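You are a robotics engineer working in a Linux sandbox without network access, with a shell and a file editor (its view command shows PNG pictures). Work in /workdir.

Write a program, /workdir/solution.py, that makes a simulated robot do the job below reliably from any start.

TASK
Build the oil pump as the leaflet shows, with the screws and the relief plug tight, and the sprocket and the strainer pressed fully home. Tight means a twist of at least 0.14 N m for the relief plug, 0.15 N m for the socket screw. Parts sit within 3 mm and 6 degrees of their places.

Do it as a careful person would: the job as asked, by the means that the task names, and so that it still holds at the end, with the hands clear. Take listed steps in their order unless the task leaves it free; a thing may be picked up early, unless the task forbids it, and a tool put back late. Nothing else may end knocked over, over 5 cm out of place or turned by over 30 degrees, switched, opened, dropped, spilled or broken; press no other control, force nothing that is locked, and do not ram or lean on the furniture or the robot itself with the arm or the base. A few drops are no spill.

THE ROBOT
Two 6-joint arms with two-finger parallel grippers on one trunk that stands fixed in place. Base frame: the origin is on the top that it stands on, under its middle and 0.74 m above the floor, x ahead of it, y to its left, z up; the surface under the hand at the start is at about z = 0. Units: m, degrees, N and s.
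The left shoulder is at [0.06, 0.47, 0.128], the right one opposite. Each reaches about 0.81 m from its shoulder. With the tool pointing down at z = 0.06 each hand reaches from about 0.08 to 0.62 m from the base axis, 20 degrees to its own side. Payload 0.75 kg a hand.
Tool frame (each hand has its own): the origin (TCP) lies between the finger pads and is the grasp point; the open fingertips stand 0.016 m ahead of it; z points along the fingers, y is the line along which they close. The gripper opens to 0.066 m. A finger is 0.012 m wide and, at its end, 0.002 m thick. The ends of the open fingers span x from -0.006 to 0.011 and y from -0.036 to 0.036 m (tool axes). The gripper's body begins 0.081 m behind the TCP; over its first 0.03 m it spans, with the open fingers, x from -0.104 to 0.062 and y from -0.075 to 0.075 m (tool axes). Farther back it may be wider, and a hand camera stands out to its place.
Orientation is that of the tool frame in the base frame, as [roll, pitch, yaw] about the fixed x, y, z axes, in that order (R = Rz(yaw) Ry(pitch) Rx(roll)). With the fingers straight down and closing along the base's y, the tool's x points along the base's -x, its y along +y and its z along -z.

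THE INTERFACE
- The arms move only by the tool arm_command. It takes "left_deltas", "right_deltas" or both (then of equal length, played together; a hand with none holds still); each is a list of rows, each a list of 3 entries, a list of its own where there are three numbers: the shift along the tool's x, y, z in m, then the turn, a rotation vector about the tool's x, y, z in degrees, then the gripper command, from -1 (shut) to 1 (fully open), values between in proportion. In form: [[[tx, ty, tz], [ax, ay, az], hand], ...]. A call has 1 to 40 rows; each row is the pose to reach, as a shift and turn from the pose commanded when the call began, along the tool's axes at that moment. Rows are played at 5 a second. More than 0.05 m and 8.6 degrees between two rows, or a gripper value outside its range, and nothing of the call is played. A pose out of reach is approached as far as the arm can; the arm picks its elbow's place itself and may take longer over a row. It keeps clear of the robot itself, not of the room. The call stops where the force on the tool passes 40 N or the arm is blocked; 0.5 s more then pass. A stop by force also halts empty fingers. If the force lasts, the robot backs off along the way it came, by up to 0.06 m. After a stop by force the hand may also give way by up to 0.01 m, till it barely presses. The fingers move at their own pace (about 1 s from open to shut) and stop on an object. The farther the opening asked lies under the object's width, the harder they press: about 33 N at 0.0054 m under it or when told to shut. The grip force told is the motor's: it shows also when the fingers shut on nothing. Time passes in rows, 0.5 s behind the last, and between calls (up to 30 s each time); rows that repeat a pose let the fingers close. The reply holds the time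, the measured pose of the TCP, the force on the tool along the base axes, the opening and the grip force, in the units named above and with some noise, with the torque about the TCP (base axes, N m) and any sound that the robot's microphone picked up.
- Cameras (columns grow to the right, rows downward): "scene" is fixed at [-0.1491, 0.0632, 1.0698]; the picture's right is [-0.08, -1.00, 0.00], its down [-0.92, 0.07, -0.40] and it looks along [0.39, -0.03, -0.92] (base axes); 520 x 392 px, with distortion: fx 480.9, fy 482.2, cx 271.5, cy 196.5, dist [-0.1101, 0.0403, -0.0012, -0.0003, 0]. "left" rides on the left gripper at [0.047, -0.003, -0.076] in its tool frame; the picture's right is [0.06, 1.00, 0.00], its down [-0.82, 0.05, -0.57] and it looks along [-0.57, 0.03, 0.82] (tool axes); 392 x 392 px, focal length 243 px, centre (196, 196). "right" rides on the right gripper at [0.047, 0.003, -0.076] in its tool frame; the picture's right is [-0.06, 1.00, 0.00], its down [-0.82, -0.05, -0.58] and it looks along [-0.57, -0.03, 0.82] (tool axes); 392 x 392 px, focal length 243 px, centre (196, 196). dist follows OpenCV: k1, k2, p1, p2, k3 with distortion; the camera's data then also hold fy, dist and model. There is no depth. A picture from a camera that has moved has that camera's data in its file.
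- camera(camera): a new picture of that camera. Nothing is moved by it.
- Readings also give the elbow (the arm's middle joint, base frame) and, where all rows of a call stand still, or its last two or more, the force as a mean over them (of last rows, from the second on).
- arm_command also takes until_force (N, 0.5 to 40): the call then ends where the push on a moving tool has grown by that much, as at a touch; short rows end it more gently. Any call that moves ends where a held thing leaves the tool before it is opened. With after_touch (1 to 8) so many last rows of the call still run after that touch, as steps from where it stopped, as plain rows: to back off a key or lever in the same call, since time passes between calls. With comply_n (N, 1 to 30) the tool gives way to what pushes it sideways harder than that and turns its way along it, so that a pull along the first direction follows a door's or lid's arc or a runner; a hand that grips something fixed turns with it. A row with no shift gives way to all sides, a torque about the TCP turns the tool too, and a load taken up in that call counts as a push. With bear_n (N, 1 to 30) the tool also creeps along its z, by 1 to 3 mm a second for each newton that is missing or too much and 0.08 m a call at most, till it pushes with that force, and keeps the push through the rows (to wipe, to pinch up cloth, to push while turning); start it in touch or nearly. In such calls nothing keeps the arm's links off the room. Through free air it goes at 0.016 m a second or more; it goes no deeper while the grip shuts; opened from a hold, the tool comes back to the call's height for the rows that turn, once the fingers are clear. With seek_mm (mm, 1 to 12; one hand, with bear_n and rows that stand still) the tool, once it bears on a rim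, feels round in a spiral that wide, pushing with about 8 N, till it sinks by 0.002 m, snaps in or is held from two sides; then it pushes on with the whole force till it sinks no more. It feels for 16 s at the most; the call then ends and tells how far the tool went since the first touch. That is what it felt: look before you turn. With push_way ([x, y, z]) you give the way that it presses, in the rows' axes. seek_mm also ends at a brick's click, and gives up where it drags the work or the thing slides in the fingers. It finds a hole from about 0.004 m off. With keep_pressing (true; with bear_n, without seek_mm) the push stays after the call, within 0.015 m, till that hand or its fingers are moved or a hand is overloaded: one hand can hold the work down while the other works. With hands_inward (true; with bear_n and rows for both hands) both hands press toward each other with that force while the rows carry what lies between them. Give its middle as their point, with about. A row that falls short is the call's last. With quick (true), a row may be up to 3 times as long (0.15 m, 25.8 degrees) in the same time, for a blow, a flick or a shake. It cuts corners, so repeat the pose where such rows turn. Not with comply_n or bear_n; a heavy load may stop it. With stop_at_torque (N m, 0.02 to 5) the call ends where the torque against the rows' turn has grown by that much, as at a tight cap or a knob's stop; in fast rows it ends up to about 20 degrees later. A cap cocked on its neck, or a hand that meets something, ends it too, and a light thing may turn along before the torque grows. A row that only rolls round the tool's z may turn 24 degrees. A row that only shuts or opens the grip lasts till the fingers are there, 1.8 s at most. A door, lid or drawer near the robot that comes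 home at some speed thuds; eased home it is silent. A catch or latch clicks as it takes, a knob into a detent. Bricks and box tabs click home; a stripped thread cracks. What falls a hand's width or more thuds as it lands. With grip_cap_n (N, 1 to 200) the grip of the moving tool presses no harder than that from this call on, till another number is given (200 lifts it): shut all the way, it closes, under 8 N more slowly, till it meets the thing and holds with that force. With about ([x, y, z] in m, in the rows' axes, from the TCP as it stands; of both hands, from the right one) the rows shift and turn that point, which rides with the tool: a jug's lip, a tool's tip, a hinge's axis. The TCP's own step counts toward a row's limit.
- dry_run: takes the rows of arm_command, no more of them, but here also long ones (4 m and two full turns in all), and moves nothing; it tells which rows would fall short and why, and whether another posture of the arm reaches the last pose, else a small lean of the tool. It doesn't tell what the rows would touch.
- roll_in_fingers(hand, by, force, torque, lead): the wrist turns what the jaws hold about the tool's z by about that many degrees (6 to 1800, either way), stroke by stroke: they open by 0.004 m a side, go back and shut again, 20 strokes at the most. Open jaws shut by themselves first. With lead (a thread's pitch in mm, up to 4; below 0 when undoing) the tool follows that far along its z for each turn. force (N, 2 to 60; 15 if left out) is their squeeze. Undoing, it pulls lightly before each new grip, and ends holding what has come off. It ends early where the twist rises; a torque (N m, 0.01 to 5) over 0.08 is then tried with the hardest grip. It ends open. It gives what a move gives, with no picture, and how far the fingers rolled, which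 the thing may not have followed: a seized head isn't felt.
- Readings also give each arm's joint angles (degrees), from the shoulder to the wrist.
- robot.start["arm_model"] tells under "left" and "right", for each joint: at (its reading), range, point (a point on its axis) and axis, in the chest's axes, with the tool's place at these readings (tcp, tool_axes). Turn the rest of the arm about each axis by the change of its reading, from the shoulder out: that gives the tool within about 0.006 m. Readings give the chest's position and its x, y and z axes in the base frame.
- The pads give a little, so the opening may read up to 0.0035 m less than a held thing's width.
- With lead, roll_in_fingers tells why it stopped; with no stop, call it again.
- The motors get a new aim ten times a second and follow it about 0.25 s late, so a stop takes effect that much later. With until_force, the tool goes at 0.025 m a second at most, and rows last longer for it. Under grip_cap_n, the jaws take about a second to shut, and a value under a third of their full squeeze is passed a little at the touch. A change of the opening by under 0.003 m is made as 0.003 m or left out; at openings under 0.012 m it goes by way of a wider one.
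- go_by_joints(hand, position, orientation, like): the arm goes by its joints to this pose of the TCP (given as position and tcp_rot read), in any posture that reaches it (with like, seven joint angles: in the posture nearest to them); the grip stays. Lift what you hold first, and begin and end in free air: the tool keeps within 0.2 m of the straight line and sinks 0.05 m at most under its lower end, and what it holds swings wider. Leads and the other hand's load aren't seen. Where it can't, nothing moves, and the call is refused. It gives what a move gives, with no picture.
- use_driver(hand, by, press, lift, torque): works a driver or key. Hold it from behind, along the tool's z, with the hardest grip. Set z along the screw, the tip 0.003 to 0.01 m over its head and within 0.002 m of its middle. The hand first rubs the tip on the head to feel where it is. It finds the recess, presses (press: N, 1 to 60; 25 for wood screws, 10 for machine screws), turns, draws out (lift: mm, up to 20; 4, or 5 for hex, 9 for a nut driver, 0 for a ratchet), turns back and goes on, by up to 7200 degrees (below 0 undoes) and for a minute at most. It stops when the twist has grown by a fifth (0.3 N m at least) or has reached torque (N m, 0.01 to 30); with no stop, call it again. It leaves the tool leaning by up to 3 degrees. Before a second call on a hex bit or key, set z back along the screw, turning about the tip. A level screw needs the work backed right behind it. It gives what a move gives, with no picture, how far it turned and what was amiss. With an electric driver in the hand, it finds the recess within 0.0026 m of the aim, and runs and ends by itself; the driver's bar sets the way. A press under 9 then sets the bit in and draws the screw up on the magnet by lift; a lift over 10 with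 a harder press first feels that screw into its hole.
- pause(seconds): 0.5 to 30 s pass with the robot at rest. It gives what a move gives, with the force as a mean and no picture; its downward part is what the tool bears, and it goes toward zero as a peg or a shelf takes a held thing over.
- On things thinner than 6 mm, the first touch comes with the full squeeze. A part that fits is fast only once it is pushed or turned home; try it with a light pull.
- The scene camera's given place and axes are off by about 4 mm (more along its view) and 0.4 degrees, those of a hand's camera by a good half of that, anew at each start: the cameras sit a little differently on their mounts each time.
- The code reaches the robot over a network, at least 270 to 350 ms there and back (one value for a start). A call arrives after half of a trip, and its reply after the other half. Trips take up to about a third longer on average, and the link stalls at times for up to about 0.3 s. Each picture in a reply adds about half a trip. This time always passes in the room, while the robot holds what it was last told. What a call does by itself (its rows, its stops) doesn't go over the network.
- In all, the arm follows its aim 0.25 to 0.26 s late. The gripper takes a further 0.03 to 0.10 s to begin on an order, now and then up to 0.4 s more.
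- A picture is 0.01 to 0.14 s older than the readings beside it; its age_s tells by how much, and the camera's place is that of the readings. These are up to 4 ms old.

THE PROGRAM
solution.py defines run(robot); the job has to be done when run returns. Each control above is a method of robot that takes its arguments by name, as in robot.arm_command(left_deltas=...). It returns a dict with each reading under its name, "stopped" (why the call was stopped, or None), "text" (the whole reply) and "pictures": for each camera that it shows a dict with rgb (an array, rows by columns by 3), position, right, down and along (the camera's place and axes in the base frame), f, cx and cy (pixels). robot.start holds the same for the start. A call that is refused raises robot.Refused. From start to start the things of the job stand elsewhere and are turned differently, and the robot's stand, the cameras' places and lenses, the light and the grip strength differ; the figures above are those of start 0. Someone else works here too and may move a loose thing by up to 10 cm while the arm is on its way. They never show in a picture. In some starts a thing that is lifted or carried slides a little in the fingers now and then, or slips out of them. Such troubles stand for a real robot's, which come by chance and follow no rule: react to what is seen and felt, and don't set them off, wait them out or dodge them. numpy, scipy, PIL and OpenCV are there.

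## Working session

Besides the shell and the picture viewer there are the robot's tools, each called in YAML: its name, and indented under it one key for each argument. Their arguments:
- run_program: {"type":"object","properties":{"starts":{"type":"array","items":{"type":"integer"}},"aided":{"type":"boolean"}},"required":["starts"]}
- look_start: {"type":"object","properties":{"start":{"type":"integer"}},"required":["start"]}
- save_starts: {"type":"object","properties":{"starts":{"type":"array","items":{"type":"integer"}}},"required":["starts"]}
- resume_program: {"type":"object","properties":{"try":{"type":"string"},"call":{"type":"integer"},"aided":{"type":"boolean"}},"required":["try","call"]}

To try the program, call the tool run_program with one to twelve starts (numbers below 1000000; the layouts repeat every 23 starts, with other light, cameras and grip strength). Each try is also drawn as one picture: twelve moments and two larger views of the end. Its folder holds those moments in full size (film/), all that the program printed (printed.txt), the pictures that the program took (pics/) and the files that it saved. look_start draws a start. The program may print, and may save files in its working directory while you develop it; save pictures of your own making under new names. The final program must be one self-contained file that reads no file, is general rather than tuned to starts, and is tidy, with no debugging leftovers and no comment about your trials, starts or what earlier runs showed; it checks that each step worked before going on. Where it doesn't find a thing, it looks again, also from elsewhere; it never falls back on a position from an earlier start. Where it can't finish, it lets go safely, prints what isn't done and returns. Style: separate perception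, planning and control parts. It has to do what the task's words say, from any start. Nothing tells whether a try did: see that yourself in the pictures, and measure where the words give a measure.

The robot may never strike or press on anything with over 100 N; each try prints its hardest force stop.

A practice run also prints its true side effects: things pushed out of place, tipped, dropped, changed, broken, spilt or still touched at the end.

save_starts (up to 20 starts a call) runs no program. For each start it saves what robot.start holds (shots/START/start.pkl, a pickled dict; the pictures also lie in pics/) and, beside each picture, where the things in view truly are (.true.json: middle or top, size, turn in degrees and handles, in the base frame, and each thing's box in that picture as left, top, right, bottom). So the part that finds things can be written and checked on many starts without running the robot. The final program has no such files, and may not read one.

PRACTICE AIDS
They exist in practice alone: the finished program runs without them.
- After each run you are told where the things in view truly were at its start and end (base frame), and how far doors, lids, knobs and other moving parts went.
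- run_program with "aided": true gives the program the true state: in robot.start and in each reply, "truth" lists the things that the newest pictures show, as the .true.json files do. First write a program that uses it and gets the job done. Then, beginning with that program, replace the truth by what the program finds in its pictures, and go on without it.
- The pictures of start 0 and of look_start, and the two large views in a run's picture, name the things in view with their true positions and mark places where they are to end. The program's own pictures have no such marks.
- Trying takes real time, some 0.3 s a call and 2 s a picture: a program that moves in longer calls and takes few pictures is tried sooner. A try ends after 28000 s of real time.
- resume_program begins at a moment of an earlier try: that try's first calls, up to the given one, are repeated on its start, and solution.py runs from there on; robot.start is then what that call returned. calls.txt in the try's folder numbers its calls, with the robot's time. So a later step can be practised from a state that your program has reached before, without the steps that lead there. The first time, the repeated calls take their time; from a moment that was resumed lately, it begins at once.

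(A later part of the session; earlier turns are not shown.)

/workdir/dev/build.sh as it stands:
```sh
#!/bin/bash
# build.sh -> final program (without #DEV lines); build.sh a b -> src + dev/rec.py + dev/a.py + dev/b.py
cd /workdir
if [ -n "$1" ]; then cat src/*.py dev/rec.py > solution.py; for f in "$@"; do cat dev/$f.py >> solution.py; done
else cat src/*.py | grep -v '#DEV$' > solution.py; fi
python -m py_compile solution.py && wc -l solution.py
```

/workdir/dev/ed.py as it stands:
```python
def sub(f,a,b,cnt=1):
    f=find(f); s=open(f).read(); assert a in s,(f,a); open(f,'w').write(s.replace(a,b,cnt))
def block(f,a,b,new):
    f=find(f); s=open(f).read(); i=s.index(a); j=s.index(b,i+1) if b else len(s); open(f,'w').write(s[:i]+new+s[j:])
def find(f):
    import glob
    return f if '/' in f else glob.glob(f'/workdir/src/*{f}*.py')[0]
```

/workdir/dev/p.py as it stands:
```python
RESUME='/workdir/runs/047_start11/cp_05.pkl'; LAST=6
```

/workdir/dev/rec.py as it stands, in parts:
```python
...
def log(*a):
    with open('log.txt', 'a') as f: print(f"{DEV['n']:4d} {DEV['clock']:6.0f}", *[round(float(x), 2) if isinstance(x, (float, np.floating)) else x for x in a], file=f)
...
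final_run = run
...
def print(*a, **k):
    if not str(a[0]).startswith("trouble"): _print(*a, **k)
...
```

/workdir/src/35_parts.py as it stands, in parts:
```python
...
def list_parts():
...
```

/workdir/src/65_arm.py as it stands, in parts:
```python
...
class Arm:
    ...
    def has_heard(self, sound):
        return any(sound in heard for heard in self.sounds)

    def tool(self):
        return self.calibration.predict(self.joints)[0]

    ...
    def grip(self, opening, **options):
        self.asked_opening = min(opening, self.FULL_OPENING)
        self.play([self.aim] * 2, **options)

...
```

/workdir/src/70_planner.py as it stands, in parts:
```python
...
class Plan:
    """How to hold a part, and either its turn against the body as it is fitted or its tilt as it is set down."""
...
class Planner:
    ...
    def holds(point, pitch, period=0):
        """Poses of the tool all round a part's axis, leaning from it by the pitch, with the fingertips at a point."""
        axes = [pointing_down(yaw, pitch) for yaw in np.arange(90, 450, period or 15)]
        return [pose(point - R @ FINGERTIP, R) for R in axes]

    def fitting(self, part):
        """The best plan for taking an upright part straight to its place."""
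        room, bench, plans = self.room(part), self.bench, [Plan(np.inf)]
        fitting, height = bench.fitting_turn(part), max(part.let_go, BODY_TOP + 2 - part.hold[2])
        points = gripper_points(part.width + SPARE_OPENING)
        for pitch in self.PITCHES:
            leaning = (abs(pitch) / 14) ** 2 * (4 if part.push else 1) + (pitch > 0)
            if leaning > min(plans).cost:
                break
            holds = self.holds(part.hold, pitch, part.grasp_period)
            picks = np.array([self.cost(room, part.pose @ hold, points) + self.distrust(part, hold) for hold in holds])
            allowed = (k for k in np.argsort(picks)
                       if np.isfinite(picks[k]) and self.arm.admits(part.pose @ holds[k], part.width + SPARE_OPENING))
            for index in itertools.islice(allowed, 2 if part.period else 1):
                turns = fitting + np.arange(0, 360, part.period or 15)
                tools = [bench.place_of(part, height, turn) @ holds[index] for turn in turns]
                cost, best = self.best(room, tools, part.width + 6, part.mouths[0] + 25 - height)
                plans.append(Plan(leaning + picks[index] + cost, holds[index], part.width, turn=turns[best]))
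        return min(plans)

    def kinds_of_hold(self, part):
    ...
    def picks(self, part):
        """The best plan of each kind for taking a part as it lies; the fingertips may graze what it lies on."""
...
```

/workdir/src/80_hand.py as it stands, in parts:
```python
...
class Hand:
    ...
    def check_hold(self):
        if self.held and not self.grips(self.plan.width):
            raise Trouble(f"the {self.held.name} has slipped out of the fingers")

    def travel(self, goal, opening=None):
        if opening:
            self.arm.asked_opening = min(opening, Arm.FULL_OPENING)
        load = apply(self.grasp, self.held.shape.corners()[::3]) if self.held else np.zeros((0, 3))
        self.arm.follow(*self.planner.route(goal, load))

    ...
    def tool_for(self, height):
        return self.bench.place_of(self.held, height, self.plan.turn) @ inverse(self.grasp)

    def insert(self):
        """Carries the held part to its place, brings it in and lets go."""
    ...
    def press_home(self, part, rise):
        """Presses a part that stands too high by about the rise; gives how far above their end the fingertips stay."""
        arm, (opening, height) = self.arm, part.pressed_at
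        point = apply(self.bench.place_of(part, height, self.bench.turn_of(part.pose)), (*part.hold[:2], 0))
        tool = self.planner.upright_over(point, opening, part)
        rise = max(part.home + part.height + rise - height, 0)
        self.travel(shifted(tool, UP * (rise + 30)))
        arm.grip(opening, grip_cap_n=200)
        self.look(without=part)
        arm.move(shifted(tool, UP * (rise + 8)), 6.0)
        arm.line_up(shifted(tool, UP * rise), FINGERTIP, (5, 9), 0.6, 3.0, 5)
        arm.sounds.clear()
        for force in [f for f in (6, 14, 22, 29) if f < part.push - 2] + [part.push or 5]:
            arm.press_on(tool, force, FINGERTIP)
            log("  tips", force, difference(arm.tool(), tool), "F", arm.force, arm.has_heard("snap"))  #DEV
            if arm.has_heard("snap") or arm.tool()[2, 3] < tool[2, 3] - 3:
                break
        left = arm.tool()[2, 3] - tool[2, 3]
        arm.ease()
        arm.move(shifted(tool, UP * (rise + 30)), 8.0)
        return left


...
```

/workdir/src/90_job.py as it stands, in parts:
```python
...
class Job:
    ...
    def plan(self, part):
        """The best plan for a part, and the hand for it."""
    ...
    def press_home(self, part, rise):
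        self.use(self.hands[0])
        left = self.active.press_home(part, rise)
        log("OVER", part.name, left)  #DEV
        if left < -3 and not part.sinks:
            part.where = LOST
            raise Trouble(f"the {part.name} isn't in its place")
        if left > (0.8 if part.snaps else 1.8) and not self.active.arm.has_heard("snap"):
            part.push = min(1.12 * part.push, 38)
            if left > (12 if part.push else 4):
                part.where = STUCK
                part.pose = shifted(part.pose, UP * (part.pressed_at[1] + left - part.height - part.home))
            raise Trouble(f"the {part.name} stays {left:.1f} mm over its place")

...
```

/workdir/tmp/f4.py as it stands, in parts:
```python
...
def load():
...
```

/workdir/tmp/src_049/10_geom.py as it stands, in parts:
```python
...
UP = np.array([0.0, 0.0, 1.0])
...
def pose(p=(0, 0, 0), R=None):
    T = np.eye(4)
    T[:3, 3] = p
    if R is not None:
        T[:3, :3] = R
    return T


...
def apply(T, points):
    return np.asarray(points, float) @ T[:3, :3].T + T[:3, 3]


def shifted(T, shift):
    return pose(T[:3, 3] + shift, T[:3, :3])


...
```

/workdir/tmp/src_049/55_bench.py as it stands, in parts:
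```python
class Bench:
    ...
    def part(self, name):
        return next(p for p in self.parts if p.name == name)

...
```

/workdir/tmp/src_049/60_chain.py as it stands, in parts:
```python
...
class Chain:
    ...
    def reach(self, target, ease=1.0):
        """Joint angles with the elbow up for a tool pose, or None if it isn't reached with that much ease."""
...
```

```bash
cd /workdir && python - <<'E'
import sys; sys.path.insert(0,'dev')
from ed import *
sub('70_','''                plans.append(Plan(leaning + picks[index] + cost, holds[index], part.width, turn=turns[best]))
        return min(plans)
''','''                cost += self.unsteadiness(shifted(tools[best], UP * (part.mouths[0] - height)))
                plans.append(Plan(leaning + picks[index] + cost, holds[index], part.width, turn=turns[best]))
        return min(plans)

    def unsteadiness(self, tool):
        """A cost for a nearly straight elbow, with which the arm can't be moved finely."""
        joints = self.arm.chain.reach(tool, ease=0)
        return np.inf if joints is None else (max(0, 43 - joints[2]) / 4) ** 2
''')
sub('80_','''        for force in [f for f in (6, 14, 22, 29) if f < part.push - 2] + [part.push or 5]:
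''','''        for force in (6, 14, 22, 27, 31, 35) if part.push else (5,):
''')
sub('80_','''            if arm.has_heard("snap") or arm.tool()[2, 3] < tool[2, 3] - 3:
                break
        left = arm.tool()[2, 3] - tool[2, 3]
''','''            left = arm.tool()[2, 3] - tool[2, 3]
            if arm.has_heard("snap") or left < (1.0 if force >= part.push else -3):
                break
''')
sub('90_','''            part.push = min(1.12 * part.push, 38)
''','')
sub('35_','push=28','push=27')
E
cat > tmp/mv.py <<'E'
import glob,pickle,numpy as np
for d in sorted(glob.glob('/workdir/runs/04[137]_*')+glob.glob('/workdir/runs/051_*')):
    st,L=pickle.load(open(d+'/rec.pkl','rb')); last={}; out=[]
    for i,r in enumerate([st]+[l[2] for l in L]):
        if not isinstance(r,dict): continue
        for t in r.get('truth',[]):
            n=t['name']
            if n in('socket screw','dowel'): continue
            c=np.array(t['centre'])*1000
            if n in last and n+'!' not in last:
                c0,i0=last[n]
                if c[2]>c0[2]+5 or abs(c[2]-c0[2])>3: last[n+'!']=1
                elif np.linalg.norm(c-c0)>6: out.append(f"{n} {i0}->{i} {(c-c0)[:2].round()}")
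            last[n]=(c,i)
    if out: print(d[-11:],out)
E
python tmp/mv.py
```

```text
041_start12 ['pump cover 91->92 [ 56. -10.]']
/041_start8 ['chain sprocket 849->850 [17.  9.]', 'chain sprocket 850->851 [37. 19.]', 'chain sprocket 851->852 [28. 15.]']
/041_start9 ['leaflet 211->366 [15. -6.]']
043_start17 ['idler gear 85->86 [-75. -31.]']
043_start18 ['chain sprocket 909->910 [-63.  -4.]']
/047_start9 ['shaft seal 818->819 [-71. -17.]']
051_start26 ['pump cover 369->370 [ 8. 71.]']
```

```bash
cd /workdir && cat dev/e4.py; cat src/56_search.py src/55_bench.py; grep -h "HUNT" runs/04[37]_*/log.txt | cut -c1-110 | head -12
```

```text
def experiment(robot):
    job = Job(robot); b = job.bench; key = int(abs(robot.start['pictures']['scene']['position'][1]) * 1e4); rng = np.random.default_rng(key + SEED)
    for step in job.steps()[:3]: job.persist(*step[1:])
    pool = [p for p in b.parts if p.name not in ('screw 3', 'screw 4')]
    chosen = [pool[i] for i in sorted(rng.choice(len(pool), COUNT, replace=False))]; out = []
    if b.part('drive gear') not in chosen: b.fitting_turn = lambda part: 0.0
    for part in chosen:
        def drop(hand):
            a = hand.arm.tool(); goal = hand.tool_for(part.mouths[0] + 25); f = max(0, rng.uniform(-0.2, 0.6))
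            if f > 0.02:
                at = a[:3, 3] * (1 - f) + goal[:3, 3] * f; at[2] = max(a[2, 3], rng.uniform(0.5, 1) * goal[2, 3])
                try: hand.travel(pose(at, a[:3, :3]))
                except Trouble as t: log('nodrop travel', t)
            hand.arm.grip(hand.arm.opening + 5); robot.pause(seconds=1.0); hand.arm.grip(0); log('DROP', part.name, apply(hand.arm.tool() @ hand.grasp, part.middle)); DEV['t0'] = DEV['n']
            hand.check_hold()
        DEV['drop'] = drop
        free = part.name in ('idler pin', 'drive gear', 'dowel 1', 'dowel 2', 'relief piston', 'strainer')
        def step():
            if part.where != HELD: job.fetch(part)
            hand = job.active; hand.travel(hand.tool_for(part.mouths[0] + 25)); hand.look(); log('GOT', part.name, DEV['n'] - DEV['t0'], truth_of(part, hand.arm.tool() @ hand.grasp))
        Job.TRIES = 3
        ok = job.persist(step); out.append(part.name[-8:] + '-+'[ok]); log('RESULT', part.name, ok)
        if ok and free: log('FITTED', job.persist(job.fit, part))
        elif ok: job.persist(job.active.put_down); part.where = ASTRAY if part.where == LOST else part.where
        elif job.active: job.persist(job.clear_hands)
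    print(*out)
def strangeness(view, camera, things):
    """A view that is bright where the colour is not that of the bench, the plate or the tray that should show there."""
    known, grounds = view.free == 0, []
    for thing in things:
        in_camera, plain = inverse(camera) @ thing.pose, thing.shape.plain
        known |= view.silhouette(thing.shape, in_camera, 1, slice(plain, None)) > 0
        grounds.append(view.silhouette(thing.shape, in_camera, 0, slice(plain)) > 0)
    red, green, blue = np.moveaxis(np.log(view.smooth + 12), 2, 0)
    colour, least = np.dstack([red - green, blue - green, green]), np.full(known.shape, 9.0)
    for ground in grounds + [~np.any(grounds, axis=0)]:
        if (ground & ~known).sum() > 50:
            usual = np.median(colour[ground & ~known], axis=0)
            like = np.float32(ground & ~known & (np.linalg.norm((colour - usual) * (1, 1, 0.25), axis=2) < 0.2))
            sums = cv2.GaussianBlur(np.dstack([colour * like[..., None], like]), (0, 0), 20) + 0.02 * np.r_[usual, 1]
            off = colour - sums[..., :3] / sums[..., 3:]
            strange = np.linalg.norm(off[..., :2], axis=2) / (0.1 + 0.35 * np.linalg.norm(usual[:2]))
            strange += np.maximum(off[..., 2] - 0.1, 0) / 0.4 + np.maximum(-off[..., 2] - 0.6, 0) / 0.6
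            least = np.where(cv2.dilate(np.uint8(ground), np.ones((7, 7))), np.minimum(least, strange), least)
    grain = cv2.erode(cv2.GaussianBlur(np.abs(green - cv2.GaussianBlur(green, (0, 0), 1.5)), (0, 0), 1.5), np.ones((7, 7)))
    on_bench = cv2.erode(np.uint8(~np.any(grounds, axis=0) & ~known), np.ones((7, 7)))
    least += on_bench * np.maximum(grain / np.median(grain) - 3, 0) / 3
    patches = cv2.morphologyEx(np.float32(np.clip((least - 0.35) / 0.8, 0, 1) * ~known), cv2.MORPH_OPEN, np.ones((3, 3)))
    result = copy.copy(view)
    result.rgb, result.free = np.dstack([100 * patches] * 3), np.uint8(~known)
    result.smooth = cv2.GaussianBlur(result.rgb, (0, 0), 0.8)
    return result


class Search:
    """Finds a part that may lie any way, in one view or several: by its patch of strange colour and by its marks."""

    LEVEL, LEANING = (1.5, 1.5, 0.1, 0.05, 0.05, 3.0), (2.0, 2.0, 1.5, 4.0, 4.0, 4.0)

    def __init__(self, bench, part):
        self.part, self.patch, self.outline = part, Outline(part.shape, BRIGHT, 1), Outline(part.shape, ANY, 0)
        self.things = [t for t in bench.obstacles() if t is not part]
        self.ground = Room([bench.body, *bench.trays.values()])
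        self.seat = bench.seat_of(part) if part.seat else None
        self.plain_views, self.strange_views = [], []

    def add(self, view, camera):
        self.plain_views.append((view, camera))
        self.strange_views.append((strangeness(view, camera, self.things), camera))

    def rests(self, tilts, grain):
        shape, rests = self.part.shape, []
        for tilt in tilts:
            span = 360 if tilt % 180 else self.part.symmetry
            radius = np.linalg.norm(apply(resting(shape, tilt, 0), shape.corners())[:, :2], axis=1).max()
            turns = np.linspace(0, span, int(np.radians(span) * radius / (2 * grain)) + 1, endpoint=False)
            rests += [resting(shape, tilt, turn) for turn in turns]
        return rests

    def filled(self, shape, T):
        """How much stranger the part's patch is than what lies round it."""
        scores = []
        for view, camera in self.strange_views:
            inner, border, outer = (view.silhouette(shape, inverse(camera) @ T, margin) for margin in (0, 1, 4))
            inside, around = (view.rgb[mask * view.free > 0, 0] / 100 for mask in (inner, outer - border))
            scores.append(inside.sum() / max(len(inside), 0.6 * inner.sum(), 1) - (around.mean() if len(around) else 1))
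        return np.mean(scores)

    def shown(self, shape, T, least):
        """Which share of a shape's edges shows, counted against at least so many."""
        fits = [Fit(view, camera, [Thing("sought", shape, T)], blockers=self.things).run((2,))
                for view, camera in self.plain_views]
        return np.mean([fit.count() / max(fit.expected["sought"], least) for fit in fits])

    def score(self, T, shows=None):
        """How well the part shows at this pose, or as much of it as is given."""
        marked = self.shown(self.part.shape, T, 130)
        return max(self.filled(shows or self.patch, T), marked) + 0.4 * marked + 0.2 * self.shown(self.outline, T, 30)

    def afloat(self, T):
        """How far the part is from resting on something at this pose."""
        corners = apply(T, self.part.shape.corners())
        return max(10 * abs(self.ground.gaps(corners, np.full(len(corners), 10.0)).min()) - 1, 0)

    def fit(self, views, shape, start, spread):
        thing, to_middle = Thing("sought", shape, start), lever(start[:3, :3] @ self.part.middle)
        for reach in (6, 4, 3, 2):
            thing.information = to_middle.T @ information_of(spread) @ to_middle
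            for view, camera in views:
                fit = Fit(view, camera, [thing], None, [thing], self.things).run((reach,))
                thing.pose, thing.information = fit.pose_of(thing), np.linalg.inv(fit.covariance_of(thing))
        return thing.pose

    def poses_near(self, point, reach, grain, leaning=False):
        """Where the part may be: (score, pose), best first. Leaning poses are tried if asked, and count for less."""
        places = self.ground.onto_tops(grid_over(point[:2] + np.outer((-1, 1), (reach, reach)), grain))
        places, found = places[in_sight(*self.plain_views[0], places, ())], []
        ways = [(self.strange_views, self.patch, self.part.rests), (self.plain_views, self.part.shape, (0,))]
        for (views, shape, tilts), lift in itertools.product(ways, (0, 7) if leaning else (0,)):
            rests = self.rests(tilts, grain)
            for start in likely_poses(views, shape, places + UP * lift, rests, grain, 5) if len(places) else []:
                for spread in [self.LEVEL] * (lift == 0) + [self.LEANING] * leaning:
                    T = self.fit(views, shape, start, spread)
                    found.append((self.score(T) - 0.05 * self.afloat(T) - 0.07 * (spread is self.LEANING), T))
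        if self.seat is not None and np.abs(self.seat[:2, 3] - point[:2]).max() < reach:
            shows = self.patch.above(TRAY_TOP - self.seat[2, 3])
            found += [(self.score(self.seat @ rest, shows), self.seat @ rest) for rest in self.rests((0,), 0.6)]
        return sorted(found, key=lambda item: -item[0])


class Bench:
    """What is believed about the things on the bench."""

    def __init__(self, trunk):
        self.body = Thing("body", body_shape())
        self.trays = {"left": Thing("left tray", tray_shape(55)), "right": Thing("right tray", tray_shape(56))}
        self.key, self.leaflet, self.trunk = Thing("hex key", key_shape()), Thing("leaflet", leaflet_shape()), trunk
        self.parts = list_parts()

    def part(self, name):
        return next(p for p in self.parts if p.name == name)

    def seat_parts(self):
        """Puts the parts that come in the trays into their seats."""
        self.key.pose = self.trays["right"].pose @ flat_pose(52, -38)
        for part in self.parts:
            if part.where == SEATED:
                part.pose = self.seat_of(part)

    def seat_of(self, part):
        return self.trays[part.seat[0]].pose @ flat_pose(*part.seat[1:])

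    def standing(self):
        return [p for p in self.parts if p.pose is not None and p.where != HELD]

    def landmarks(self):
        """The things whose places are known well."""
        sides = [side for side, tray in self.trays.items() if tray.information is None]
        parts = [p for p in self.parts if p.where == PLACED or (p.where == SEATED and p.seat[0] in sides)]
        return [self.body] + [self.trays[side] for side in sides] + parts

    def loose(self):
        return [p for p in self.parts if p.where == LOOSE]

    def fixtures(self):
        return [self.body, *self.trays.values(), self.key, self.leaflet, self.trunk]

    def obstacles(self):
        return self.fixtures() + self.standing()

    def place_of(self, part, height, turn=0.0):
        return self.body.pose @ flat_pose(*part.place, height, turn)

    def turn_of(self, T):
        return yaw_of(inverse(self.body.pose) @ T)

    def fitting_turn(self, part):
        """A turn against the body in which the part fits: the idler gear has to mesh with the drive gear."""
        if part.name == "idler gear":
            return 20 - self.turn_of(self.part("drive gear").pose)
        return 0.0


 591   1174   HUNT screw 4 rough 1.25 score 1.13 filled 0.86 at [  60.37 -118.57   14.03] tilt 0.04 true-belie
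 417    837   HUNT screw 1 rough 0.98 score 0.4 filled 0.21 at [ 201.9  -105.95   18.04] tilt 0.01 true-believ
 424    860   HUNT screw 1 rough 0.56 score 0.27 filled 0.23 at [ 252.63 -142.59   20.61] tilt 81.0 true-belie
 432    885   HUNT screw 1 rough 0.97 score 1.03 filled 0.79 at [ 201.9  -105.95   18.04] tilt 0.01 true-belie
 981   1990   HUNT sprocket rough 1.23 score 1.06 filled 0.3 at [ 242.28 -299.15    8.17] tilt 0.07 true-belie
 114    220   HUNT idler gear rough 0.97 score 0.85 filled 0.71 at [242.33 490.75  17.12] tilt 90.13 true-beli
 843   1713   HUNT sprocket rough 1.09 score 1.12 filled 0.37 at [ 250.25 -319.56    8.4 ] tilt 0.06 true-beli
 590   1119   HUNT screw 2 rough 0.53 score 0.39 filled -0.33 at [229.76  57.58  63.91] tilt 0.01 true-believe
 599   1150   HUNT screw 2 rough 0.46 score 0.4 filled -1.0 at [288.58 147.37  64.37] tilt 0.01 true-believed 
 606   1174   HUNT screw 2 rough 0.44 score 0.16 filled -1.0 at [217.66 133.55  65.27] tilt 0.01 true-believed
 614   1200   HUNT screw 2 rough 0.48 score 0.41 filled -0.33 at [229.72  57.63  64.01] tilt 0.0 true-believed
 624   1234   HUNT screw 2 rough 0.49 score 0.29 filled 0.26 at [244.   -97.79  18.03] tilt 0.02 true-believed
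```

```bash
cd /workdir && cat > dev/e8.py <<'E'
def experiment(robot):
    global dev_lifted
    key = int(abs(robot.start['pictures']['scene']['position'][1]) * 1e5); rng = np.random.default_rng(key + SEED)
    names = [p.name for p in list_parts()]; w = np.array([0.4 if n.startswith('screw') else 0.6 if n.startswith('dowel') else 1 for n in names])
    chosen = set(rng.choice(names, COUNT, replace=False, p=w / w.sum())); log('CHOSEN', chosen)
    def dev_lifted(hand):
        part = hand.held
        if part.name not in chosen or hand.plan.turn is None: return
        chosen.remove(part.name)
        a = hand.arm.tool(); goal = hand.tool_for(part.mouths[0] + 25); f = max(0, rng.uniform(-0.5, 0.7))
        at = a[:3, 3] * (1 - f) + goal[:3, 3] * f; at[2] = max(a[2, 3], rng.uniform(0.5, 1) * goal[2, 3])
        try: hand.travel(pose(at, a[:3, :3]))
        except Trouble as t: log('nodrop travel', t)
        hand.arm.grip(hand.arm.opening + 5); robot.pause(seconds=1.0); hand.arm.grip(0); log('DROP', part.name, round(f, 2), apply(hand.arm.tool() @ hand.grasp, part.middle))
        hand.check_hold()
    Job.TRIES = 4
    final_run(robot); log('END')
E
printf "SEED=1; COUNT=3\n" > dev/p.py; dev/build.sh p e8
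```

```text
2582 solution.py
```

run_program:
  starts: [46,47,51,53,54,55,56,57,58,61]
  aided: true

```text
start 46: the program ran to its end; ended at 2116 s after 1071 calls; force stops 0; side effects: none; picture: runs/052_start46/film.png
truly, at the start (base frame, m): idler pin middle [0.3, 0.295, 0.023], turned -90.0 degrees; drive gear middle [0.3, 0.349, 0.05], turned -90.0 degrees; idler gear middle [0.292, 0.488, 0.012], turned -108.0 degrees; relief piston middle [0.275, -0.104, 0.015], turned -90.0 degrees; relief spring middle [0.275, -0.14, 0.015], turned -90.0 degrees; pump cover middle [0.413, 0.411, 0.014], turned -54.0 degrees; shaft seal middle [0.222, -0.25, 0.005], turned -102.0 degrees; relief plug middle [0.225, -0.178, 0.019], turned -90.0 degrees; chain sprocket middle [0.246, -0.318, 0.009], turned -109.0 degrees; oil strainer middle [0.21, 0.35, 0.044], turned -90.0 degrees; socket screw middle [0.207, -0.14, 0.018], turned -90.0 degrees; socket screw middle [0.207, -0.104, 0.018], turned -90.0 degrees; socket screw middle [0.241, -0.14, 0.018], turned -90.0 degrees; socket screw middle [0.241, -0.104, 0.018], turned -90.0 degrees; hex key middle [0.307, -0.178, 0.07], turned -90.0 degrees; leaflet middle [0.507, -0.025, 0.133], turned -71.0 degrees
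truly, at the end (base frame, m): drive gear middle [0.255, 0.111, 0.06], turned -120.0 degrees; pump cover middle [0.256, 0.095, 0.066], turned -90.0 degrees; relief plug middle [0.255, 0.017, 0.068], turned -121.0 degrees; chain sprocket middle [0.255, 0.111, 0.098], turned -165.0 degrees; oil strainer middle [0.255, 0.173, 0.078], turned -105.0 degrees; socket screw middle [0.226, 0.14, 0.056], turned -9.0 degrees; socket screw middle [0.284, 0.05, 0.056], turned -92.0 degrees; socket screw middle [0.226, 0.05, 0.056], turned -157.0 degrees; hex key middle [0.307, -0.178, 0.07], turned -90.0 degrees
The oil pump is built.

start 47: the program ran to its end; ended at 2135 s after 1041 calls; force stops 0; side effects: none; picture: runs/052_start47/film.png
truly, at the start (base frame, m): idler pin middle [0.3, 0.295, 0.023], turned -90.0 degrees; drive gear middle [0.3, 0.349, 0.05], turned -90.0 degrees; idler gear middle [0.238, 0.421, 0.012], turned -77.0 degrees; relief piston middle [0.275, -0.104, 0.015], turned -90.0 degrees; relief spring middle [0.275, -0.14, 0.015], turned -90.0 degrees; pump cover middle [0.349, 0.493, 0.014], turned -82.0 degrees; shaft seal middle [0.087, -0.115, 0.005], turned -97.0 degrees; dowel middle [0.247, 0.29, 0.016], turned -90.0 degrees; dowel middle [0.207, 0.29, 0.016], turned -90.0 degrees; relief plug middle [0.225, -0.178, 0.019], turned -90.0 degrees; chain sprocket middle [0.249, -0.295, 0.009], turned -56.0 degrees; oil strainer middle [0.21, 0.35, 0.044], turned -90.0 degrees; socket screw middle [0.207, -0.14, 0.018], turned -90.0 degrees; socket screw middle [0.207, -0.104, 0.018], turned -90.0 degrees; socket screw middle [0.241, -0.14, 0.018], turned -90.0 degrees; socket screw middle [0.241, -0.104, 0.018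], turned -90.0 degrees
truly, at the end (base frame, m): drive gear middle [0.255, 0.111, 0.06], turned -118.0 degrees; pump cover middle [0.255, 0.095, 0.066], turned -90.0 degrees; relief plug middle [0.255, 0.017, 0.068], turned -161.0 degrees; chain sprocket middle [0.255, 0.111, 0.098], turned -90.0 degrees; oil strainer middle [0.255, 0.173, 0.078], turned -105.0 degrees; socket screw middle [0.226, 0.14, 0.056], turned 23.0 degrees; socket screw middle [0.284, 0.05, 0.056], turned -64.0 degrees; socket screw middle [0.226, 0.05, 0.056], turned 165.0 degrees; hex key middle [0.307, -0.178, 0.07], turned -90.0 degrees; leaflet middle [0.491, 0.159, 0.133], turned -75.0 degrees
The oil pump is built.

start 51: the program ran to its end; ended at 2282 s after 1080 calls; force stops 0; side effects: none; picture: runs/052_start51/film.png
truly, at the start (base frame, m): idler pin middle [0.25, 0.245, 0.023], turned -90.0 degrees; drive gear middle [0.25, 0.3, 0.05], turned -90.0 degrees; idler gear middle [0.06, 0.337, 0.012], turned -66.0 degrees; relief piston middle [0.225, -0.154, 0.015], turned -90.0 degrees; relief spring middle [0.225, -0.19, 0.015], turned -90.0 degrees; pump cover middle [0.333, 0.437, 0.014], turned -97.0 degrees; shaft seal middle [0.008, -0.17, 0.005], turned -128.0 degrees; relief plug middle [0.175, -0.228, 0.019], turned -90.0 degrees; chain sprocket middle [0.251, -0.351, 0.009], turned -124.0 degrees; oil strainer middle [0.16, 0.3, 0.044], turned -90.0 degrees; socket screw middle [0.191, -0.19, 0.018], turned -90.0 degrees; hex key middle [0.257, -0.228, 0.07], turned -90.0 degrees; leaflet middle [0.437, 0.118, 0.133], turned -82.0 degrees
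truly, at the end (base frame, m): drive gear middle [0.205, 0.061, 0.06], turned -119.0 degrees; pump cover middle [0.205, 0.045, 0.066], turned -91.0 degrees; relief plug middle [0.205, -0.033, 0.068], turned 177.0 degrees; chain sprocket middle [0.205, 0.061, 0.098], turned -135.0 degrees; oil strainer middle [0.205, 0.123, 0.078], turned -90.0 degrees; socket screw middle [0.176, 0.09, 0.056], turned 56.0 degrees; socket screw middle [0.234, 0.0, 0.056], turned -34.0 degrees; hex key middle [0.257, -0.228, 0.07], turned -90.0 degrees; leaflet middle [0.437, 0.118, 0.133], turned -82.0 degrees
The oil pump is built.

start 53: the program ran to its end; ended at 3554 s after 1479 calls; force stops 0; side effects: none; picture: runs/052_start53/film.png
truly, at the start (base frame, m): idler pin middle [0.3, 0.295, 0.023], turned -90.0 degrees; drive gear middle [0.3, 0.349, 0.05], turned -90.0 degrees; idler gear middle [0.08, 0.327, 0.012], turned -55.0 degrees; relief piston middle [0.275, -0.104, 0.015], turned -90.0 degrees; relief spring middle [0.275, -0.14, 0.015], turned -90.0 degrees; pump cover middle [0.302, 0.455, 0.014], turned -98.0 degrees; shaft seal middle [0.097, -0.188, 0.005], turned -55.0 degrees; relief plug middle [0.225, -0.178, 0.019], turned -90.0 degrees; chain sprocket middle [0.167, -0.314, 0.009], turned -101.0 degrees; oil strainer middle [0.21, 0.35, 0.044], turned -90.0 degrees; socket screw middle [0.207, -0.14, 0.018], turned -90.0 degrees; socket screw middle [0.207, -0.104, 0.018], turned -90.0 degrees; socket screw middle [0.241, -0.14, 0.018], turned -90.0 degrees; socket screw middle [0.241, -0.104, 0.018], turned -90.0 degrees; hex key middle [0.307, -0.178, 0.07], turned -90.0 degrees; leaflet middle [0.527, 0.108, 0.133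], turned -82.0 degrees
truly, at the end (base frame, m): pump cover middle [0.255, 0.095, 0.066], turned -90.0 degrees; relief plug middle [0.255, 0.017, 0.068], turned -88.0 degrees; chain sprocket middle [0.255, 0.111, 0.098], turned 30.0 degrees; oil strainer middle [0.131, 0.366, 0.019], turned -103.0 degrees; socket screw middle [0.226, 0.14, 0.056], turned -12.0 degrees; socket screw middle [0.284, 0.05, 0.056], turned -79.0 degrees; socket screw middle [0.226, 0.05, 0.056], turned 139.0 degrees; hex key middle [0.307, -0.178, 0.07], turned -90.0 degrees; leaflet middle [0.527, 0.108, 0.133], turned -82.0 degrees
Not done: fit the strainer

start 54: the program ran to its end; ended at 2330 s after 1122 calls; force stops 0; side effects: none; picture: runs/052_start54/film.png
truly, at the start (base frame, m): idler pin middle [0.25, 0.245, 0.023], turned -90.0 degrees; drive gear middle [0.25, 0.299, 0.05], turned -90.0 degrees; idler gear middle [0.013, 0.303, 0.012], turned -94.0 degrees; relief piston middle [0.225, -0.154, 0.015], turned -90.0 degrees; pump cover middle [0.257, 0.43, 0.014], turned -87.0 degrees; shaft seal middle [0.016, -0.243, 0.005], turned -68.0 degrees; relief plug middle [0.175, -0.228, 0.019], turned -90.0 degrees; chain sprocket middle [0.069, -0.326, 0.009], turned -73.0 degrees; oil strainer middle [0.16, 0.3, 0.044], turned -90.0 degrees; hex key middle [0.257, -0.228, 0.07], turned -90.0 degrees; leaflet middle [0.416, 0.068, 0.133], turned -83.0 degrees
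truly, at the end (base frame, m): drive gear middle [0.205, 0.061, 0.06], turned -119.0 degrees; pump cover middle [0.205, 0.045, 0.066], turned -90.0 degrees; relief plug middle [0.205, -0.033, 0.068], turned -1.0 degrees; chain sprocket middle [0.205, 0.061, 0.098], turned -155.0 degrees; oil strainer middle [0.205, 0.123, 0.078], turned -91.0 degrees; socket screw middle [0.176, 0.09, 0.056], turned -60.0 degrees; socket screw middle [0.234, 0.0, 0.056], turned -81.0 degrees; hex key middle [0.257, -0.228, 0.07], turned -90.0 degrees; leaflet middle [0.416, 0.068, 0.133], turned -83.0 degrees
The oil pump is built.

start 55: the program ran to its end; ended at 2182 s after 1080 calls; force stops 0; side effects: none; picture: runs/052_start55/film.png
truly, at the start (base frame, m): idler pin middle [0.3, 0.295, 0.023], turned -90.0 degrees; drive gear middle [0.3, 0.349, 0.05], turned -90.0 degrees; idler gear middle [0.195, 0.49, 0.012], turned -65.0 degrees; relief piston middle [0.275, -0.104, 0.015], turned -90.0 degrees; relief spring middle [0.275, -0.14, 0.015], turned -90.0 degrees; pump cover middle [0.373, 0.47, 0.014], turned -86.0 degrees; shaft seal middle [0.229, -0.233, 0.005], turned -94.0 degrees; relief plug middle [0.225, -0.178, 0.019], turned -90.0 degrees; chain sprocket middle [0.292, -0.307, 0.009], turned -117.0 degrees; oil strainer middle [0.21, 0.35, 0.044], turned -90.0 degrees; socket screw middle [0.207, -0.14, 0.018], turned -90.0 degrees; socket screw middle [0.207, -0.104, 0.018], turned -90.0 degrees; socket screw middle [0.241, -0.14, 0.018], turned -90.0 degrees; socket screw middle [0.241, -0.104, 0.018], turned -90.0 degrees; hex key middle [0.307, -0.178, 0.07], turned -90.0 degrees; leaflet middle [0.469, 0.099, 0.133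], turned -83.0 degrees
truly, at the end (base frame, m): drive gear middle [0.255, 0.111, 0.06], turned -115.0 degrees; pump cover middle [0.255, 0.095, 0.066], turned -90.0 degrees; relief plug middle [0.255, 0.017, 0.068], turned -164.0 degrees; chain sprocket middle [0.255, 0.111, 0.098], turned -50.0 degrees; oil strainer middle [0.255, 0.173, 0.078], turned -105.0 degrees; socket screw middle [0.226, 0.14, 0.056], turned -37.0 degrees; socket screw middle [0.284, 0.05, 0.056], turned -69.0 degrees; socket screw middle [0.226, 0.05, 0.056], turned -137.0 degrees; hex key middle [0.307, -0.178, 0.07], turned -90.0 degrees; leaflet middle [0.469, 0.099, 0.133], turned -83.0 degrees
The oil pump is built.

start 56: the program ran to its end; ended at 2487 s after 1188 calls; force stops 0; side effects: none; picture: runs/052_start56/film.png
truly, at the start (base frame, m): idler pin middle [0.3, 0.295, 0.023], turned -90.0 degrees; drive gear middle [0.3, 0.349, 0.05], turned -90.0 degrees; idler gear middle [0.25, 0.49, 0.012], turned -119.0 degrees; relief piston middle [0.275, -0.104, 0.015], turned -90.0 degrees; relief spring middle [0.275, -0.14, 0.015], turned -90.0 degrees; pump cover middle [0.359, 0.479, 0.014], turned -105.0 degrees; shaft seal middle [0.049, -0.214, 0.005], turned -100.0 degrees; relief plug middle [0.225, -0.178, 0.019], turned -90.0 degrees; chain sprocket middle [0.368, -0.254, 0.009], turned -99.0 degrees; oil strainer middle [0.21, 0.35, 0.044], turned -90.0 degrees; socket screw middle [0.207, -0.14, 0.018], turned -90.0 degrees; socket screw middle [0.207, -0.104, 0.018], turned -90.0 degrees; socket screw middle [0.241, -0.14, 0.018], turned -90.0 degrees; socket screw middle [0.241, -0.104, 0.018], turned -90.0 degrees; hex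 key middle [0.307, -0.178, 0.07], turned -90.0 degrees; leaflet middle [0.526, 0.022, 0.133], turned -91.0 degrees
truly, at the end (base frame, m): drive gear middle [0.255, 0.111, 0.06], turned -78.0 degrees; pump cover middle [0.255, 0.095, 0.066], turned -90.0 degrees; relief plug middle [0.255, 0.017, 0.068], turned -105.0 degrees; chain sprocket middle [0.255, 0.111, 0.098], turned 140.0 degrees; oil strainer middle [0.255, 0.173, 0.078], turned 176.0 degrees; socket screw middle [0.226, 0.14, 0.056], turned -56.0 degrees; socket screw middle [0.284, 0.14, 0.056], turned 82.0 degrees; socket screw middle [0.284, 0.05, 0.056], turned 102.0 degrees; socket screw middle [0.226, 0.05, 0.056], turned -132.0 degrees; hex key middle [0.307, -0.178, 0.07], turned -90.0 degrees
The oil pump is built.

start 57: the program ran to its end; ended at 2312 s after 1157 calls; force stops 0; side effects: none; picture: runs/052_start57/film.png
truly, at the start (base frame, m): idler pin middle [0.25, 0.245, 0.023], turned -90.0 degrees; drive gear middle [0.25, 0.299, 0.05], turned -90.0 degrees; idler gear middle [0.081, 0.341, 0.012], turned -53.0 degrees; relief piston middle [0.225, -0.154, 0.015], turned -90.0 degrees; pump cover middle [0.367, 0.373, 0.014], turned -126.0 degrees; shaft seal middle [0.103, -0.206, 0.005], turned -120.0 degrees; relief plug middle [0.175, -0.228, 0.019], turned -90.0 degrees; chain sprocket middle [0.245, -0.343, 0.009], turned -104.0 degrees; oil strainer middle [0.16, 0.3, 0.044], turned -90.0 degrees; hex key middle [0.257, -0.228, 0.07], turned -90.0 degrees
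truly, at the end (base frame, m): drive gear middle [0.205, 0.06, 0.06], turned -54.0 degrees; pump cover middle [0.205, 0.045, 0.066], turned -90.0 degrees; relief plug middle [0.205, -0.033, 0.068], turned -158.0 degrees; chain sprocket middle [0.205, 0.061, 0.098], turned -145.0 degrees; oil strainer middle [0.205, 0.123, 0.078], turned -90.0 degrees; socket screw middle [0.176, 0.09, 0.056], turned 104.0 degrees; socket screw middle [0.234, 0.0, 0.056], turned -47.0 degrees; hex key middle [0.257, -0.228, 0.07], turned -90.0 degrees; leaflet middle [0.46, 0.018, 0.133], turned -106.0 degrees
The oil pump is built.

start 58: the program ran to its end; ended at 1316 s after 586 calls; force stops 0; side effects: none; picture: runs/052_start58/film.png
truly, at the start (base frame, m): idler pin middle [0.3, 0.295, 0.023], turned -90.0 degrees; drive gear middle [0.3, 0.349, 0.05], turned -90.0 degrees; idler gear middle [0.3, 0.475, 0.012], turned -99.0 degrees; relief piston middle [0.275, -0.104, 0.015], turned -90.0 degrees; relief spring middle [0.275, -0.14, 0.015], turned -90.0 degrees; pump cover middle [0.404, 0.431, 0.014], turned -122.0 degrees; shaft seal middle [0.111, -0.249, 0.005], turned -117.0 degrees; relief plug middle [0.225, -0.178, 0.019], turned -90.0 degrees; chain sprocket middle [0.249, -0.29, 0.009], turned -113.0 degrees; oil strainer middle [0.21, 0.35, 0.044], turned -90.0 degrees; socket screw middle [0.207, -0.14, 0.018], turned -90.0 degrees; socket screw middle [0.207, -0.104, 0.018], turned -90.0 degrees; socket screw middle [0.241, -0.14, 0.018], turned -90.0 degrees; socket screw middle [0.241, -0.104, 0.018], turned -90.0 degrees; hex key middle [0.307, -0.178, 0.07], turned -90.0 degrees; leaflet middle [0.528, 0.099, 0.133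], turned -104.0 degrees
truly, at the end (base frame, m): drive gear middle [0.255, 0.111, 0.06], turned -117.0 degrees; pump cover middle [0.255, 0.095, 0.066], turned -90.0 degrees; shaft seal middle [0.111, -0.249, 0.005], turned -117.0 degrees; relief plug middle [0.255, 0.017, 0.068], turned -164.0 degrees; chain sprocket middle [0.249, -0.29, 0.009], turned -113.0 degrees; oil strainer middle [0.21, 0.35, 0.044], turned -90.0 degrees; socket screw middle [0.207, -0.138, 0.018], turned -122.0 degrees; socket screw middle [0.241, -0.14, 0.018], turned -90.0 degrees; socket screw middle [0.226, 0.05, 0.064], turned -122.0 degrees; hex key middle [0.307, -0.178, 0.07], turned -90.0 degrees; leaflet middle [0.528, 0.099, 0.133], turned -104.0 degrees
Not done: fit the screw 3; fit the screw 4; tighten the screw 1; tighten the screw 2; tighten the screw 3; tighten the screw 4; fit the shaft seal; fit the sprocket; fit the strainer

start 61: the program ran to its end; ended at 2283 s after 1079 calls; force stops 0; side effects: none; picture: runs/052_start61/film.png
truly, at the start (base frame, m): idler pin middle [0.25, 0.245, 0.023], turned -90.0 degrees; drive gear middle [0.25, 0.299, 0.05], turned -90.0 degrees; idler gear middle [0.051, 0.302, 0.012], turned -69.0 degrees; relief piston middle [0.225, -0.154, 0.015], turned -90.0 degrees; pump cover middle [0.283, 0.41, 0.014], turned -88.0 degrees; shaft seal middle [0.106, -0.321, 0.005], turned -76.0 degrees; relief plug middle [0.175, -0.228, 0.019], turned -90.0 degrees; chain sprocket middle [0.21, -0.361, 0.009], turned -95.0 degrees; oil strainer middle [0.16, 0.3, 0.044], turned -90.0 degrees; socket screw middle [0.157, -0.19, 0.018], turned -90.0 degrees; socket screw middle [0.157, -0.154, 0.018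], turned -90.0 degrees; socket screw middle [0.191, -0.19, 0.018], turned -90.0 degrees; socket screw middle [0.191, -0.154, 0.018], turned -90.0 degrees; hex key middle [0.257, -0.228, 0.07], turned -90.0 degrees
truly, at the end (base frame, m): drive gear middle [0.205, 0.06, 0.06], turned -120.0 degrees; pump cover middle [0.205, 0.045, 0.066], turned -90.0 degrees; relief plug middle [0.205, -0.033, 0.068], turned 138.0 degrees; chain sprocket middle [0.205, 0.061, 0.098], turned 140.0 degrees; oil strainer middle [0.205, 0.123, 0.078], turned -67.0 degrees; socket screw middle [0.176, 0.09, 0.056], turned 58.0 degrees; socket screw middle [0.234, 0.0, 0.056], turned 175.0 degrees; socket screw middle [0.176, 0.0, 0.056], turned -139.0 degrees; hex key middle [0.257, -0.228, 0.07], turned -90.0 degrees; leaflet middle [0.405, 0.043, 0.133], turned -92.0 degrees
The oil pump is built.
```

```bash
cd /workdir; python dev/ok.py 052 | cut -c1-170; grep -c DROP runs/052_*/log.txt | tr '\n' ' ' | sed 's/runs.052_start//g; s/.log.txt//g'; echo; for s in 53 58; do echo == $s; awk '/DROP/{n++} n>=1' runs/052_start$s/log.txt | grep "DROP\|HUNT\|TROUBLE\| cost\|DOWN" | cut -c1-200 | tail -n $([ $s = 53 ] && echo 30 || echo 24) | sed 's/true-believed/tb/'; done
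```

```text
052_start46 idler gear:[1. 0. 1.] t180; relief piston:[0. 0. 0.] t180; dowel:[ 0. -1.  0.] t3 | heard ['snap', 'snap']
052_start47 dowel:[0. 0. 0.] t179 | heard ['snap', 'snap']
052_start51 idler pin:[0. 0. 0.] t180; shaft seal:[ 0. -0.  0.] t180; dowel:[0. 0. 0.] t3 | heard ['thud', 'snap', 'snap']
052_start53 oil strainer:unseen | heard ['snap']
052_start54 dowel:[0. 0. 0.] t179 | heard ['snap', 'snap']
052_start55 relief piston:[0. 0. 0.] t180 | heard ['snap', 'snap']
052_start56  | heard ['thud', 'snap', 'snap']
052_start57 dowel:[ 0. -1.  0.] t3 | heard ['snap', 'snap']
052_start58 shaft seal:unseen; chain sprocket:unseen; oil strainer:unseen; socket screw:[0. 0. 8.] t0; socket screw:unseen; socket screw:unseen; socket screw:[0. 0. 8.] t
052_start61  | heard ['snap', 'snap']
46:3 47:3 51:3 53:3 54:3 55:3 56:3 57:3 58:1 61:3 
== 53
1168   2558   HUNT strainer rough 0.44 score 0.18 filled -0.0 at [22.91 35.09 39.96] tilt 0.01 tb [113.31 334.89 -21.59] yaw -103.0 (-0.3) tilt 73 z [-0.025, 0.063]
1177   2596   HUNT strainer rough 0.47 score 0.24 filled -0.06 at [179.46  34.09  40.05] tilt 0.05 tb [-43.23 336.58 -21.29] yaw -103.0 (-0.2) tilt 73 z [-0.025, 0.063]
1186   2638   HUNT strainer rough 0.43 score 0.28 filled 0.0 at [238.29  55.51  90.39] tilt 0.01 tb [-102.28  315.32  -71.45] yaw -103.0 (-0.3) tilt 73 z [-0.025, 0.063]
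1196   2676   HUNT strainer rough 0.44 score 0.5 filled 0.34 at [131.87 366.99  17.23] tilt 76.11 tb [2.97 3.51 2.02] yaw -103.0 (11.8) tilt 73 z [-0.025, 0.063]
1205   2714   HUNT strainer rough 0.45 score 0.29 filled -1.0 at [479.45 -78.34  39.96] tilt 0.09 tb [-342.73  450.31  -20.66] yaw -103.0 (-0.2) tilt 73 z [-0.025, 0.063]
1214   2743   HUNT strainer rough 0.45 score 0.55 filled 0.38 at [132.76 377.    17.57] tilt 76.03 tb [ 2.03 -6.5   1.7 ] yaw -103.0 (15.6) tilt 73 z [-0.025, 0.063]
1242   2762 TROUBLE the strainer can't be taken ['fit', 'fetch', 'plan']
1252   2793   HUNT strainer rough 0.4 score 0.56 filled 0.38 at [134.89 367.89  17.34] tilt 75.99 tb [-0.05  2.63  1.92] yaw -103.0 (13.6) tilt 73 z [-0.025, 0.063]
1296   2826 TROUBLE the strainer can't be taken ['fit', 'fetch', 'plan']
1302   2848 TROUBLE the left arm was stopped: a pose is out of its reach ['hunt', 'sight', 'go_to_see', 'travel', 'follow', 'play']
1314   2900 TROUBLE the left arm was stopped: a pose is out of its reach ['hunt', 'sight', 'go_to_see', 'travel', 'follow', 'play']
1328   2955 TROUBLE the left arm was stopped: a pose is out of its reach ['hunt', 'sight', 'go_to_see', 'travel', 'follow', 'play']
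1339   2986   HUNT strainer rough 0.57 score 0.31 filled -0.04 at [ 285.85 -187.39   54.84] tilt 0.04 tb [-148.7   558.49  -36.22] yaw -103.0 (-0.3) tilt 73 z [-0.025, 0.063]
1343   3012 TROUBLE the right arm was stopped: a pose is out of its reach ['hunt', 'sight', 'go_to_see', 'travel', 'follow', 'play']
1355   3053   HUNT strainer rough 0.43 score 0.17 filled 0.0 at [-15.16  36.7   40.04] tilt 0.03 tb [151.38 333.11 -21.77] yaw -103.0 (-0.2) tilt 73 z [-0.025, 0.063]
1363   3087   HUNT strainer rough 0.4 score 0.17 filled 0.0 at [13.51 35.   40.02] tilt 0.0 tb [122.72 334.94 -21.69] yaw -103.0 (-0.2) tilt 73 z [-0.025, 0.063]
1372   3121   HUNT strainer rough 0.45 score 0.18 filled 0.01 at [ 179.17 -150.25   21.08] tilt 76.02 tb [-42.1  520.94  -2.66] yaw -103.0 (-95.8) tilt 73 z [-0.025, 0.063]
1383   3168   HUNT strainer rough 0.4 score 0.33 filled -0.01 at [235.1  130.25  90.17] tilt 0.07 tb [-99.41 240.56 -71.09] yaw -103.0 (-0.2) tilt 73 z [-0.025, 0.063]
1389   3201 TROUBLE the left arm was stopped: a pose is out of its reach ['hunt', 'sight', 'go_to_see', 'travel', 'follow', 'play']
1400   3237   HUNT strainer rough 0.51 score 0.32 filled -0.35 at [467.03 -73.18  17.39] tilt 75.99 tb [-330.28  445.13    1.89] yaw -103.0 (101.0) tilt 73 z [-0.025, 0.063]
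1407   3268   HUNT strainer rough 0.46 score 0.18 filled -0.03 at [ 252.79 -179.85   54.89] tilt 0.02 tb [-115.67  550.8   -36.34] yaw -103.0 (-0.3) tilt 73 z [-0.025, 0.063]
1414   3302 TROUBLE the left arm was stopped: a pose is out of its reach ['hunt', 'sight', 'go_to_see', 'travel', 'follow', 'play']
1425   3334   HUNT strainer rough 0.4 score 0.3 filled -0.3 at [454.35 -15.57  17.47] tilt 76.0 tb [-317.84  387.47    1.89] yaw -103.0 (108.0) tilt 73 z [-0.025, 0.063]
1434   3366   HUNT strainer rough 0.44 score 0.34 filled -0.31 at [443.59  73.2   17.5 ] tilt 76.0 tb [-307.47  298.65    2.  ] yaw -103.0 (-91.4) tilt 73 z [-0.025, 0.063]
1445   3417   HUNT strainer rough 0.55 score 0.32 filled -0.0 at [260.24  27.23 103.61] tilt 0.07 tb [-124.15  343.67  -84.66] yaw -103.0 (-0.3) tilt 73 z [-0.025, 0.063]
1451   3437   HUNT strainer rough 0.54 score 0.32 filled 0.0 at [254.76  43.3   90.34] tilt 0.07 tb [-118.7   327.6   -71.38] yaw -103.0 (-0.4) tilt 73 z [-0.025, 0.063]
1460   3477   HUNT strainer rough 0.46 score 0.33 filled -0.77 at [474.02 -28.56  39.75] tilt 0.06 tb [-337.51  400.5   -20.37] yaw -103.0 (-0.3) tilt 73 z [-0.025, 0.063]
1466   3493   HUNT strainer rough 0.46 score 0.26 filled -1.0 at [487.68 -36.62  39.76] tilt 0.05 tb [-351.14  408.62  -20.36] yaw -103.0 (-0.3) tilt 73 z [-0.025, 0.063]
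1474   3527   HUNT strainer rough 0.41 score 0.36 filled 0.04 at [418.14 296.93  17.48] tilt 76.0 tb [-283.     74.81    2.36] yaw -103.0 (-83.6) tilt 73 z [-0.025, 0.063]
1476   3538 TROUBLE the strainer is nowhere to be seen ['fit', 'fetch', 'find']
== 58
 480    987 DROP screw 3 0.56 [ 209.73 -150.01   61.12]
 480    987 TROUBLE the screw 3 has slipped out of the fingers ['fit', 'fetch', 'pick', 'close_on', 'dev_lifted', 'check_hold']
 491   1017   HUNT screw 3 rough 0.83 score 0.55 filled 0.5 at [ 206.03 -147.26   28.54] tilt 179.99 tb [  2.14   0.86 -10.2 ] yaw -122.0 (156.8) tilt 13 z [0.003, 0.034]
 498   1038   HUNT screw 3 rough 0.6 score 0.49 filled 0.44 at [ 210.52 -142.57   28.81] tilt 179.99 tb [ -2.35  -3.84 -10.48] yaw -122.0 (161.3) tilt 13 z [0.003, 0.034]
 506   1061   HUNT screw 3 rough 0.91 score 0.53 filled 0.48 at [ 205.63 -147.24   28.49] tilt 179.99 tb [  2.53   0.85 -10.14] yaw -122.0 (158.3) tilt 13 z [0.003, 0.034]
 514   1086   HUNT screw 3 rough 0.83 score 0.52 filled 0.48 at [ 205.49 -147.16   28.53] tilt 179.99 tb [  2.67   0.77 -10.19] yaw -122.0 (156.5) tilt 13 z [0.003, 0.034]
 520   1103   HUNT screw 3 rough 0.56 score 0.44 filled -0.71 at [227.26  40.89  63.72] tilt 0.01 tb [0.44 0.73 0.21] yaw -122.0 (0.2) tilt 0 z [0.05, 0.078]
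 528   1128   HUNT screw 3 rough 0.85 score 0.54 filled 0.48 at [ 205.69 -147.76   28.57] tilt 179.99 tb [  2.47   1.37 -10.22] yaw -122.0 (160.5) tilt 13 z [0.003, 0.034]
 535   1150   HUNT screw 3 rough 0.54 score 0.56 filled 0.49 at [ 209.29 -145.26   28.66] tilt 0.02 tb [ -1.12  -1.15 -10.32] yaw -122.0 (-1.6) tilt 13 z [0.003, 0.034]
 535   1150 screw 3 left cost 3.21 tool [-179.99  -23.98  -46.77] turn 90.0 tilt 0.0
 545   1177 TROUBLE the fingers have missed the screw 3 ['fit', 'fetch', 'pick', 'close_on']
 558   1214   HUNT screw 3 rough 0.85 score 0.54 filled 0.48 at [ 205.82 -147.49   28.5 ] tilt 179.99 tb [  2.34   1.1  -10.15] yaw -122.0 (159.1) tilt 13 z [0.003, 0.034]
 565   1236   HUNT screw 3 rough 0.59 score 0.49 filled 0.44 at [ 210.87 -142.68   28.82] tilt 179.99 tb [ -2.69  -3.73 -10.49] yaw -122.0 (159.2) tilt 13 z [0.003, 0.034]
 573   1265   HUNT screw 3 rough 0.96 score 0.59 filled 0.52 at [ 206.22 -147.29   28.58] tilt 179.99 tb [  1.94   0.89 -10.23] yaw -122.0 (157.8) tilt 13 z [0.003, 0.034]
 573   1265 TROUBLE the screw 3 can't be taken ['fit', 'fetch', 'plan']
 583   1300   HUNT screw 3 rough 0.83 score 0.55 filled 0.49 at [ 205.92 -147.28   28.52] tilt 179.99 tb [  2.24   0.88 -10.17] yaw -122.0 (162.6) tilt 13 z [0.003, 0.034]
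 583   1300 TROUBLE the screw 3 can't be taken ['fit', 'fetch', 'plan']
```

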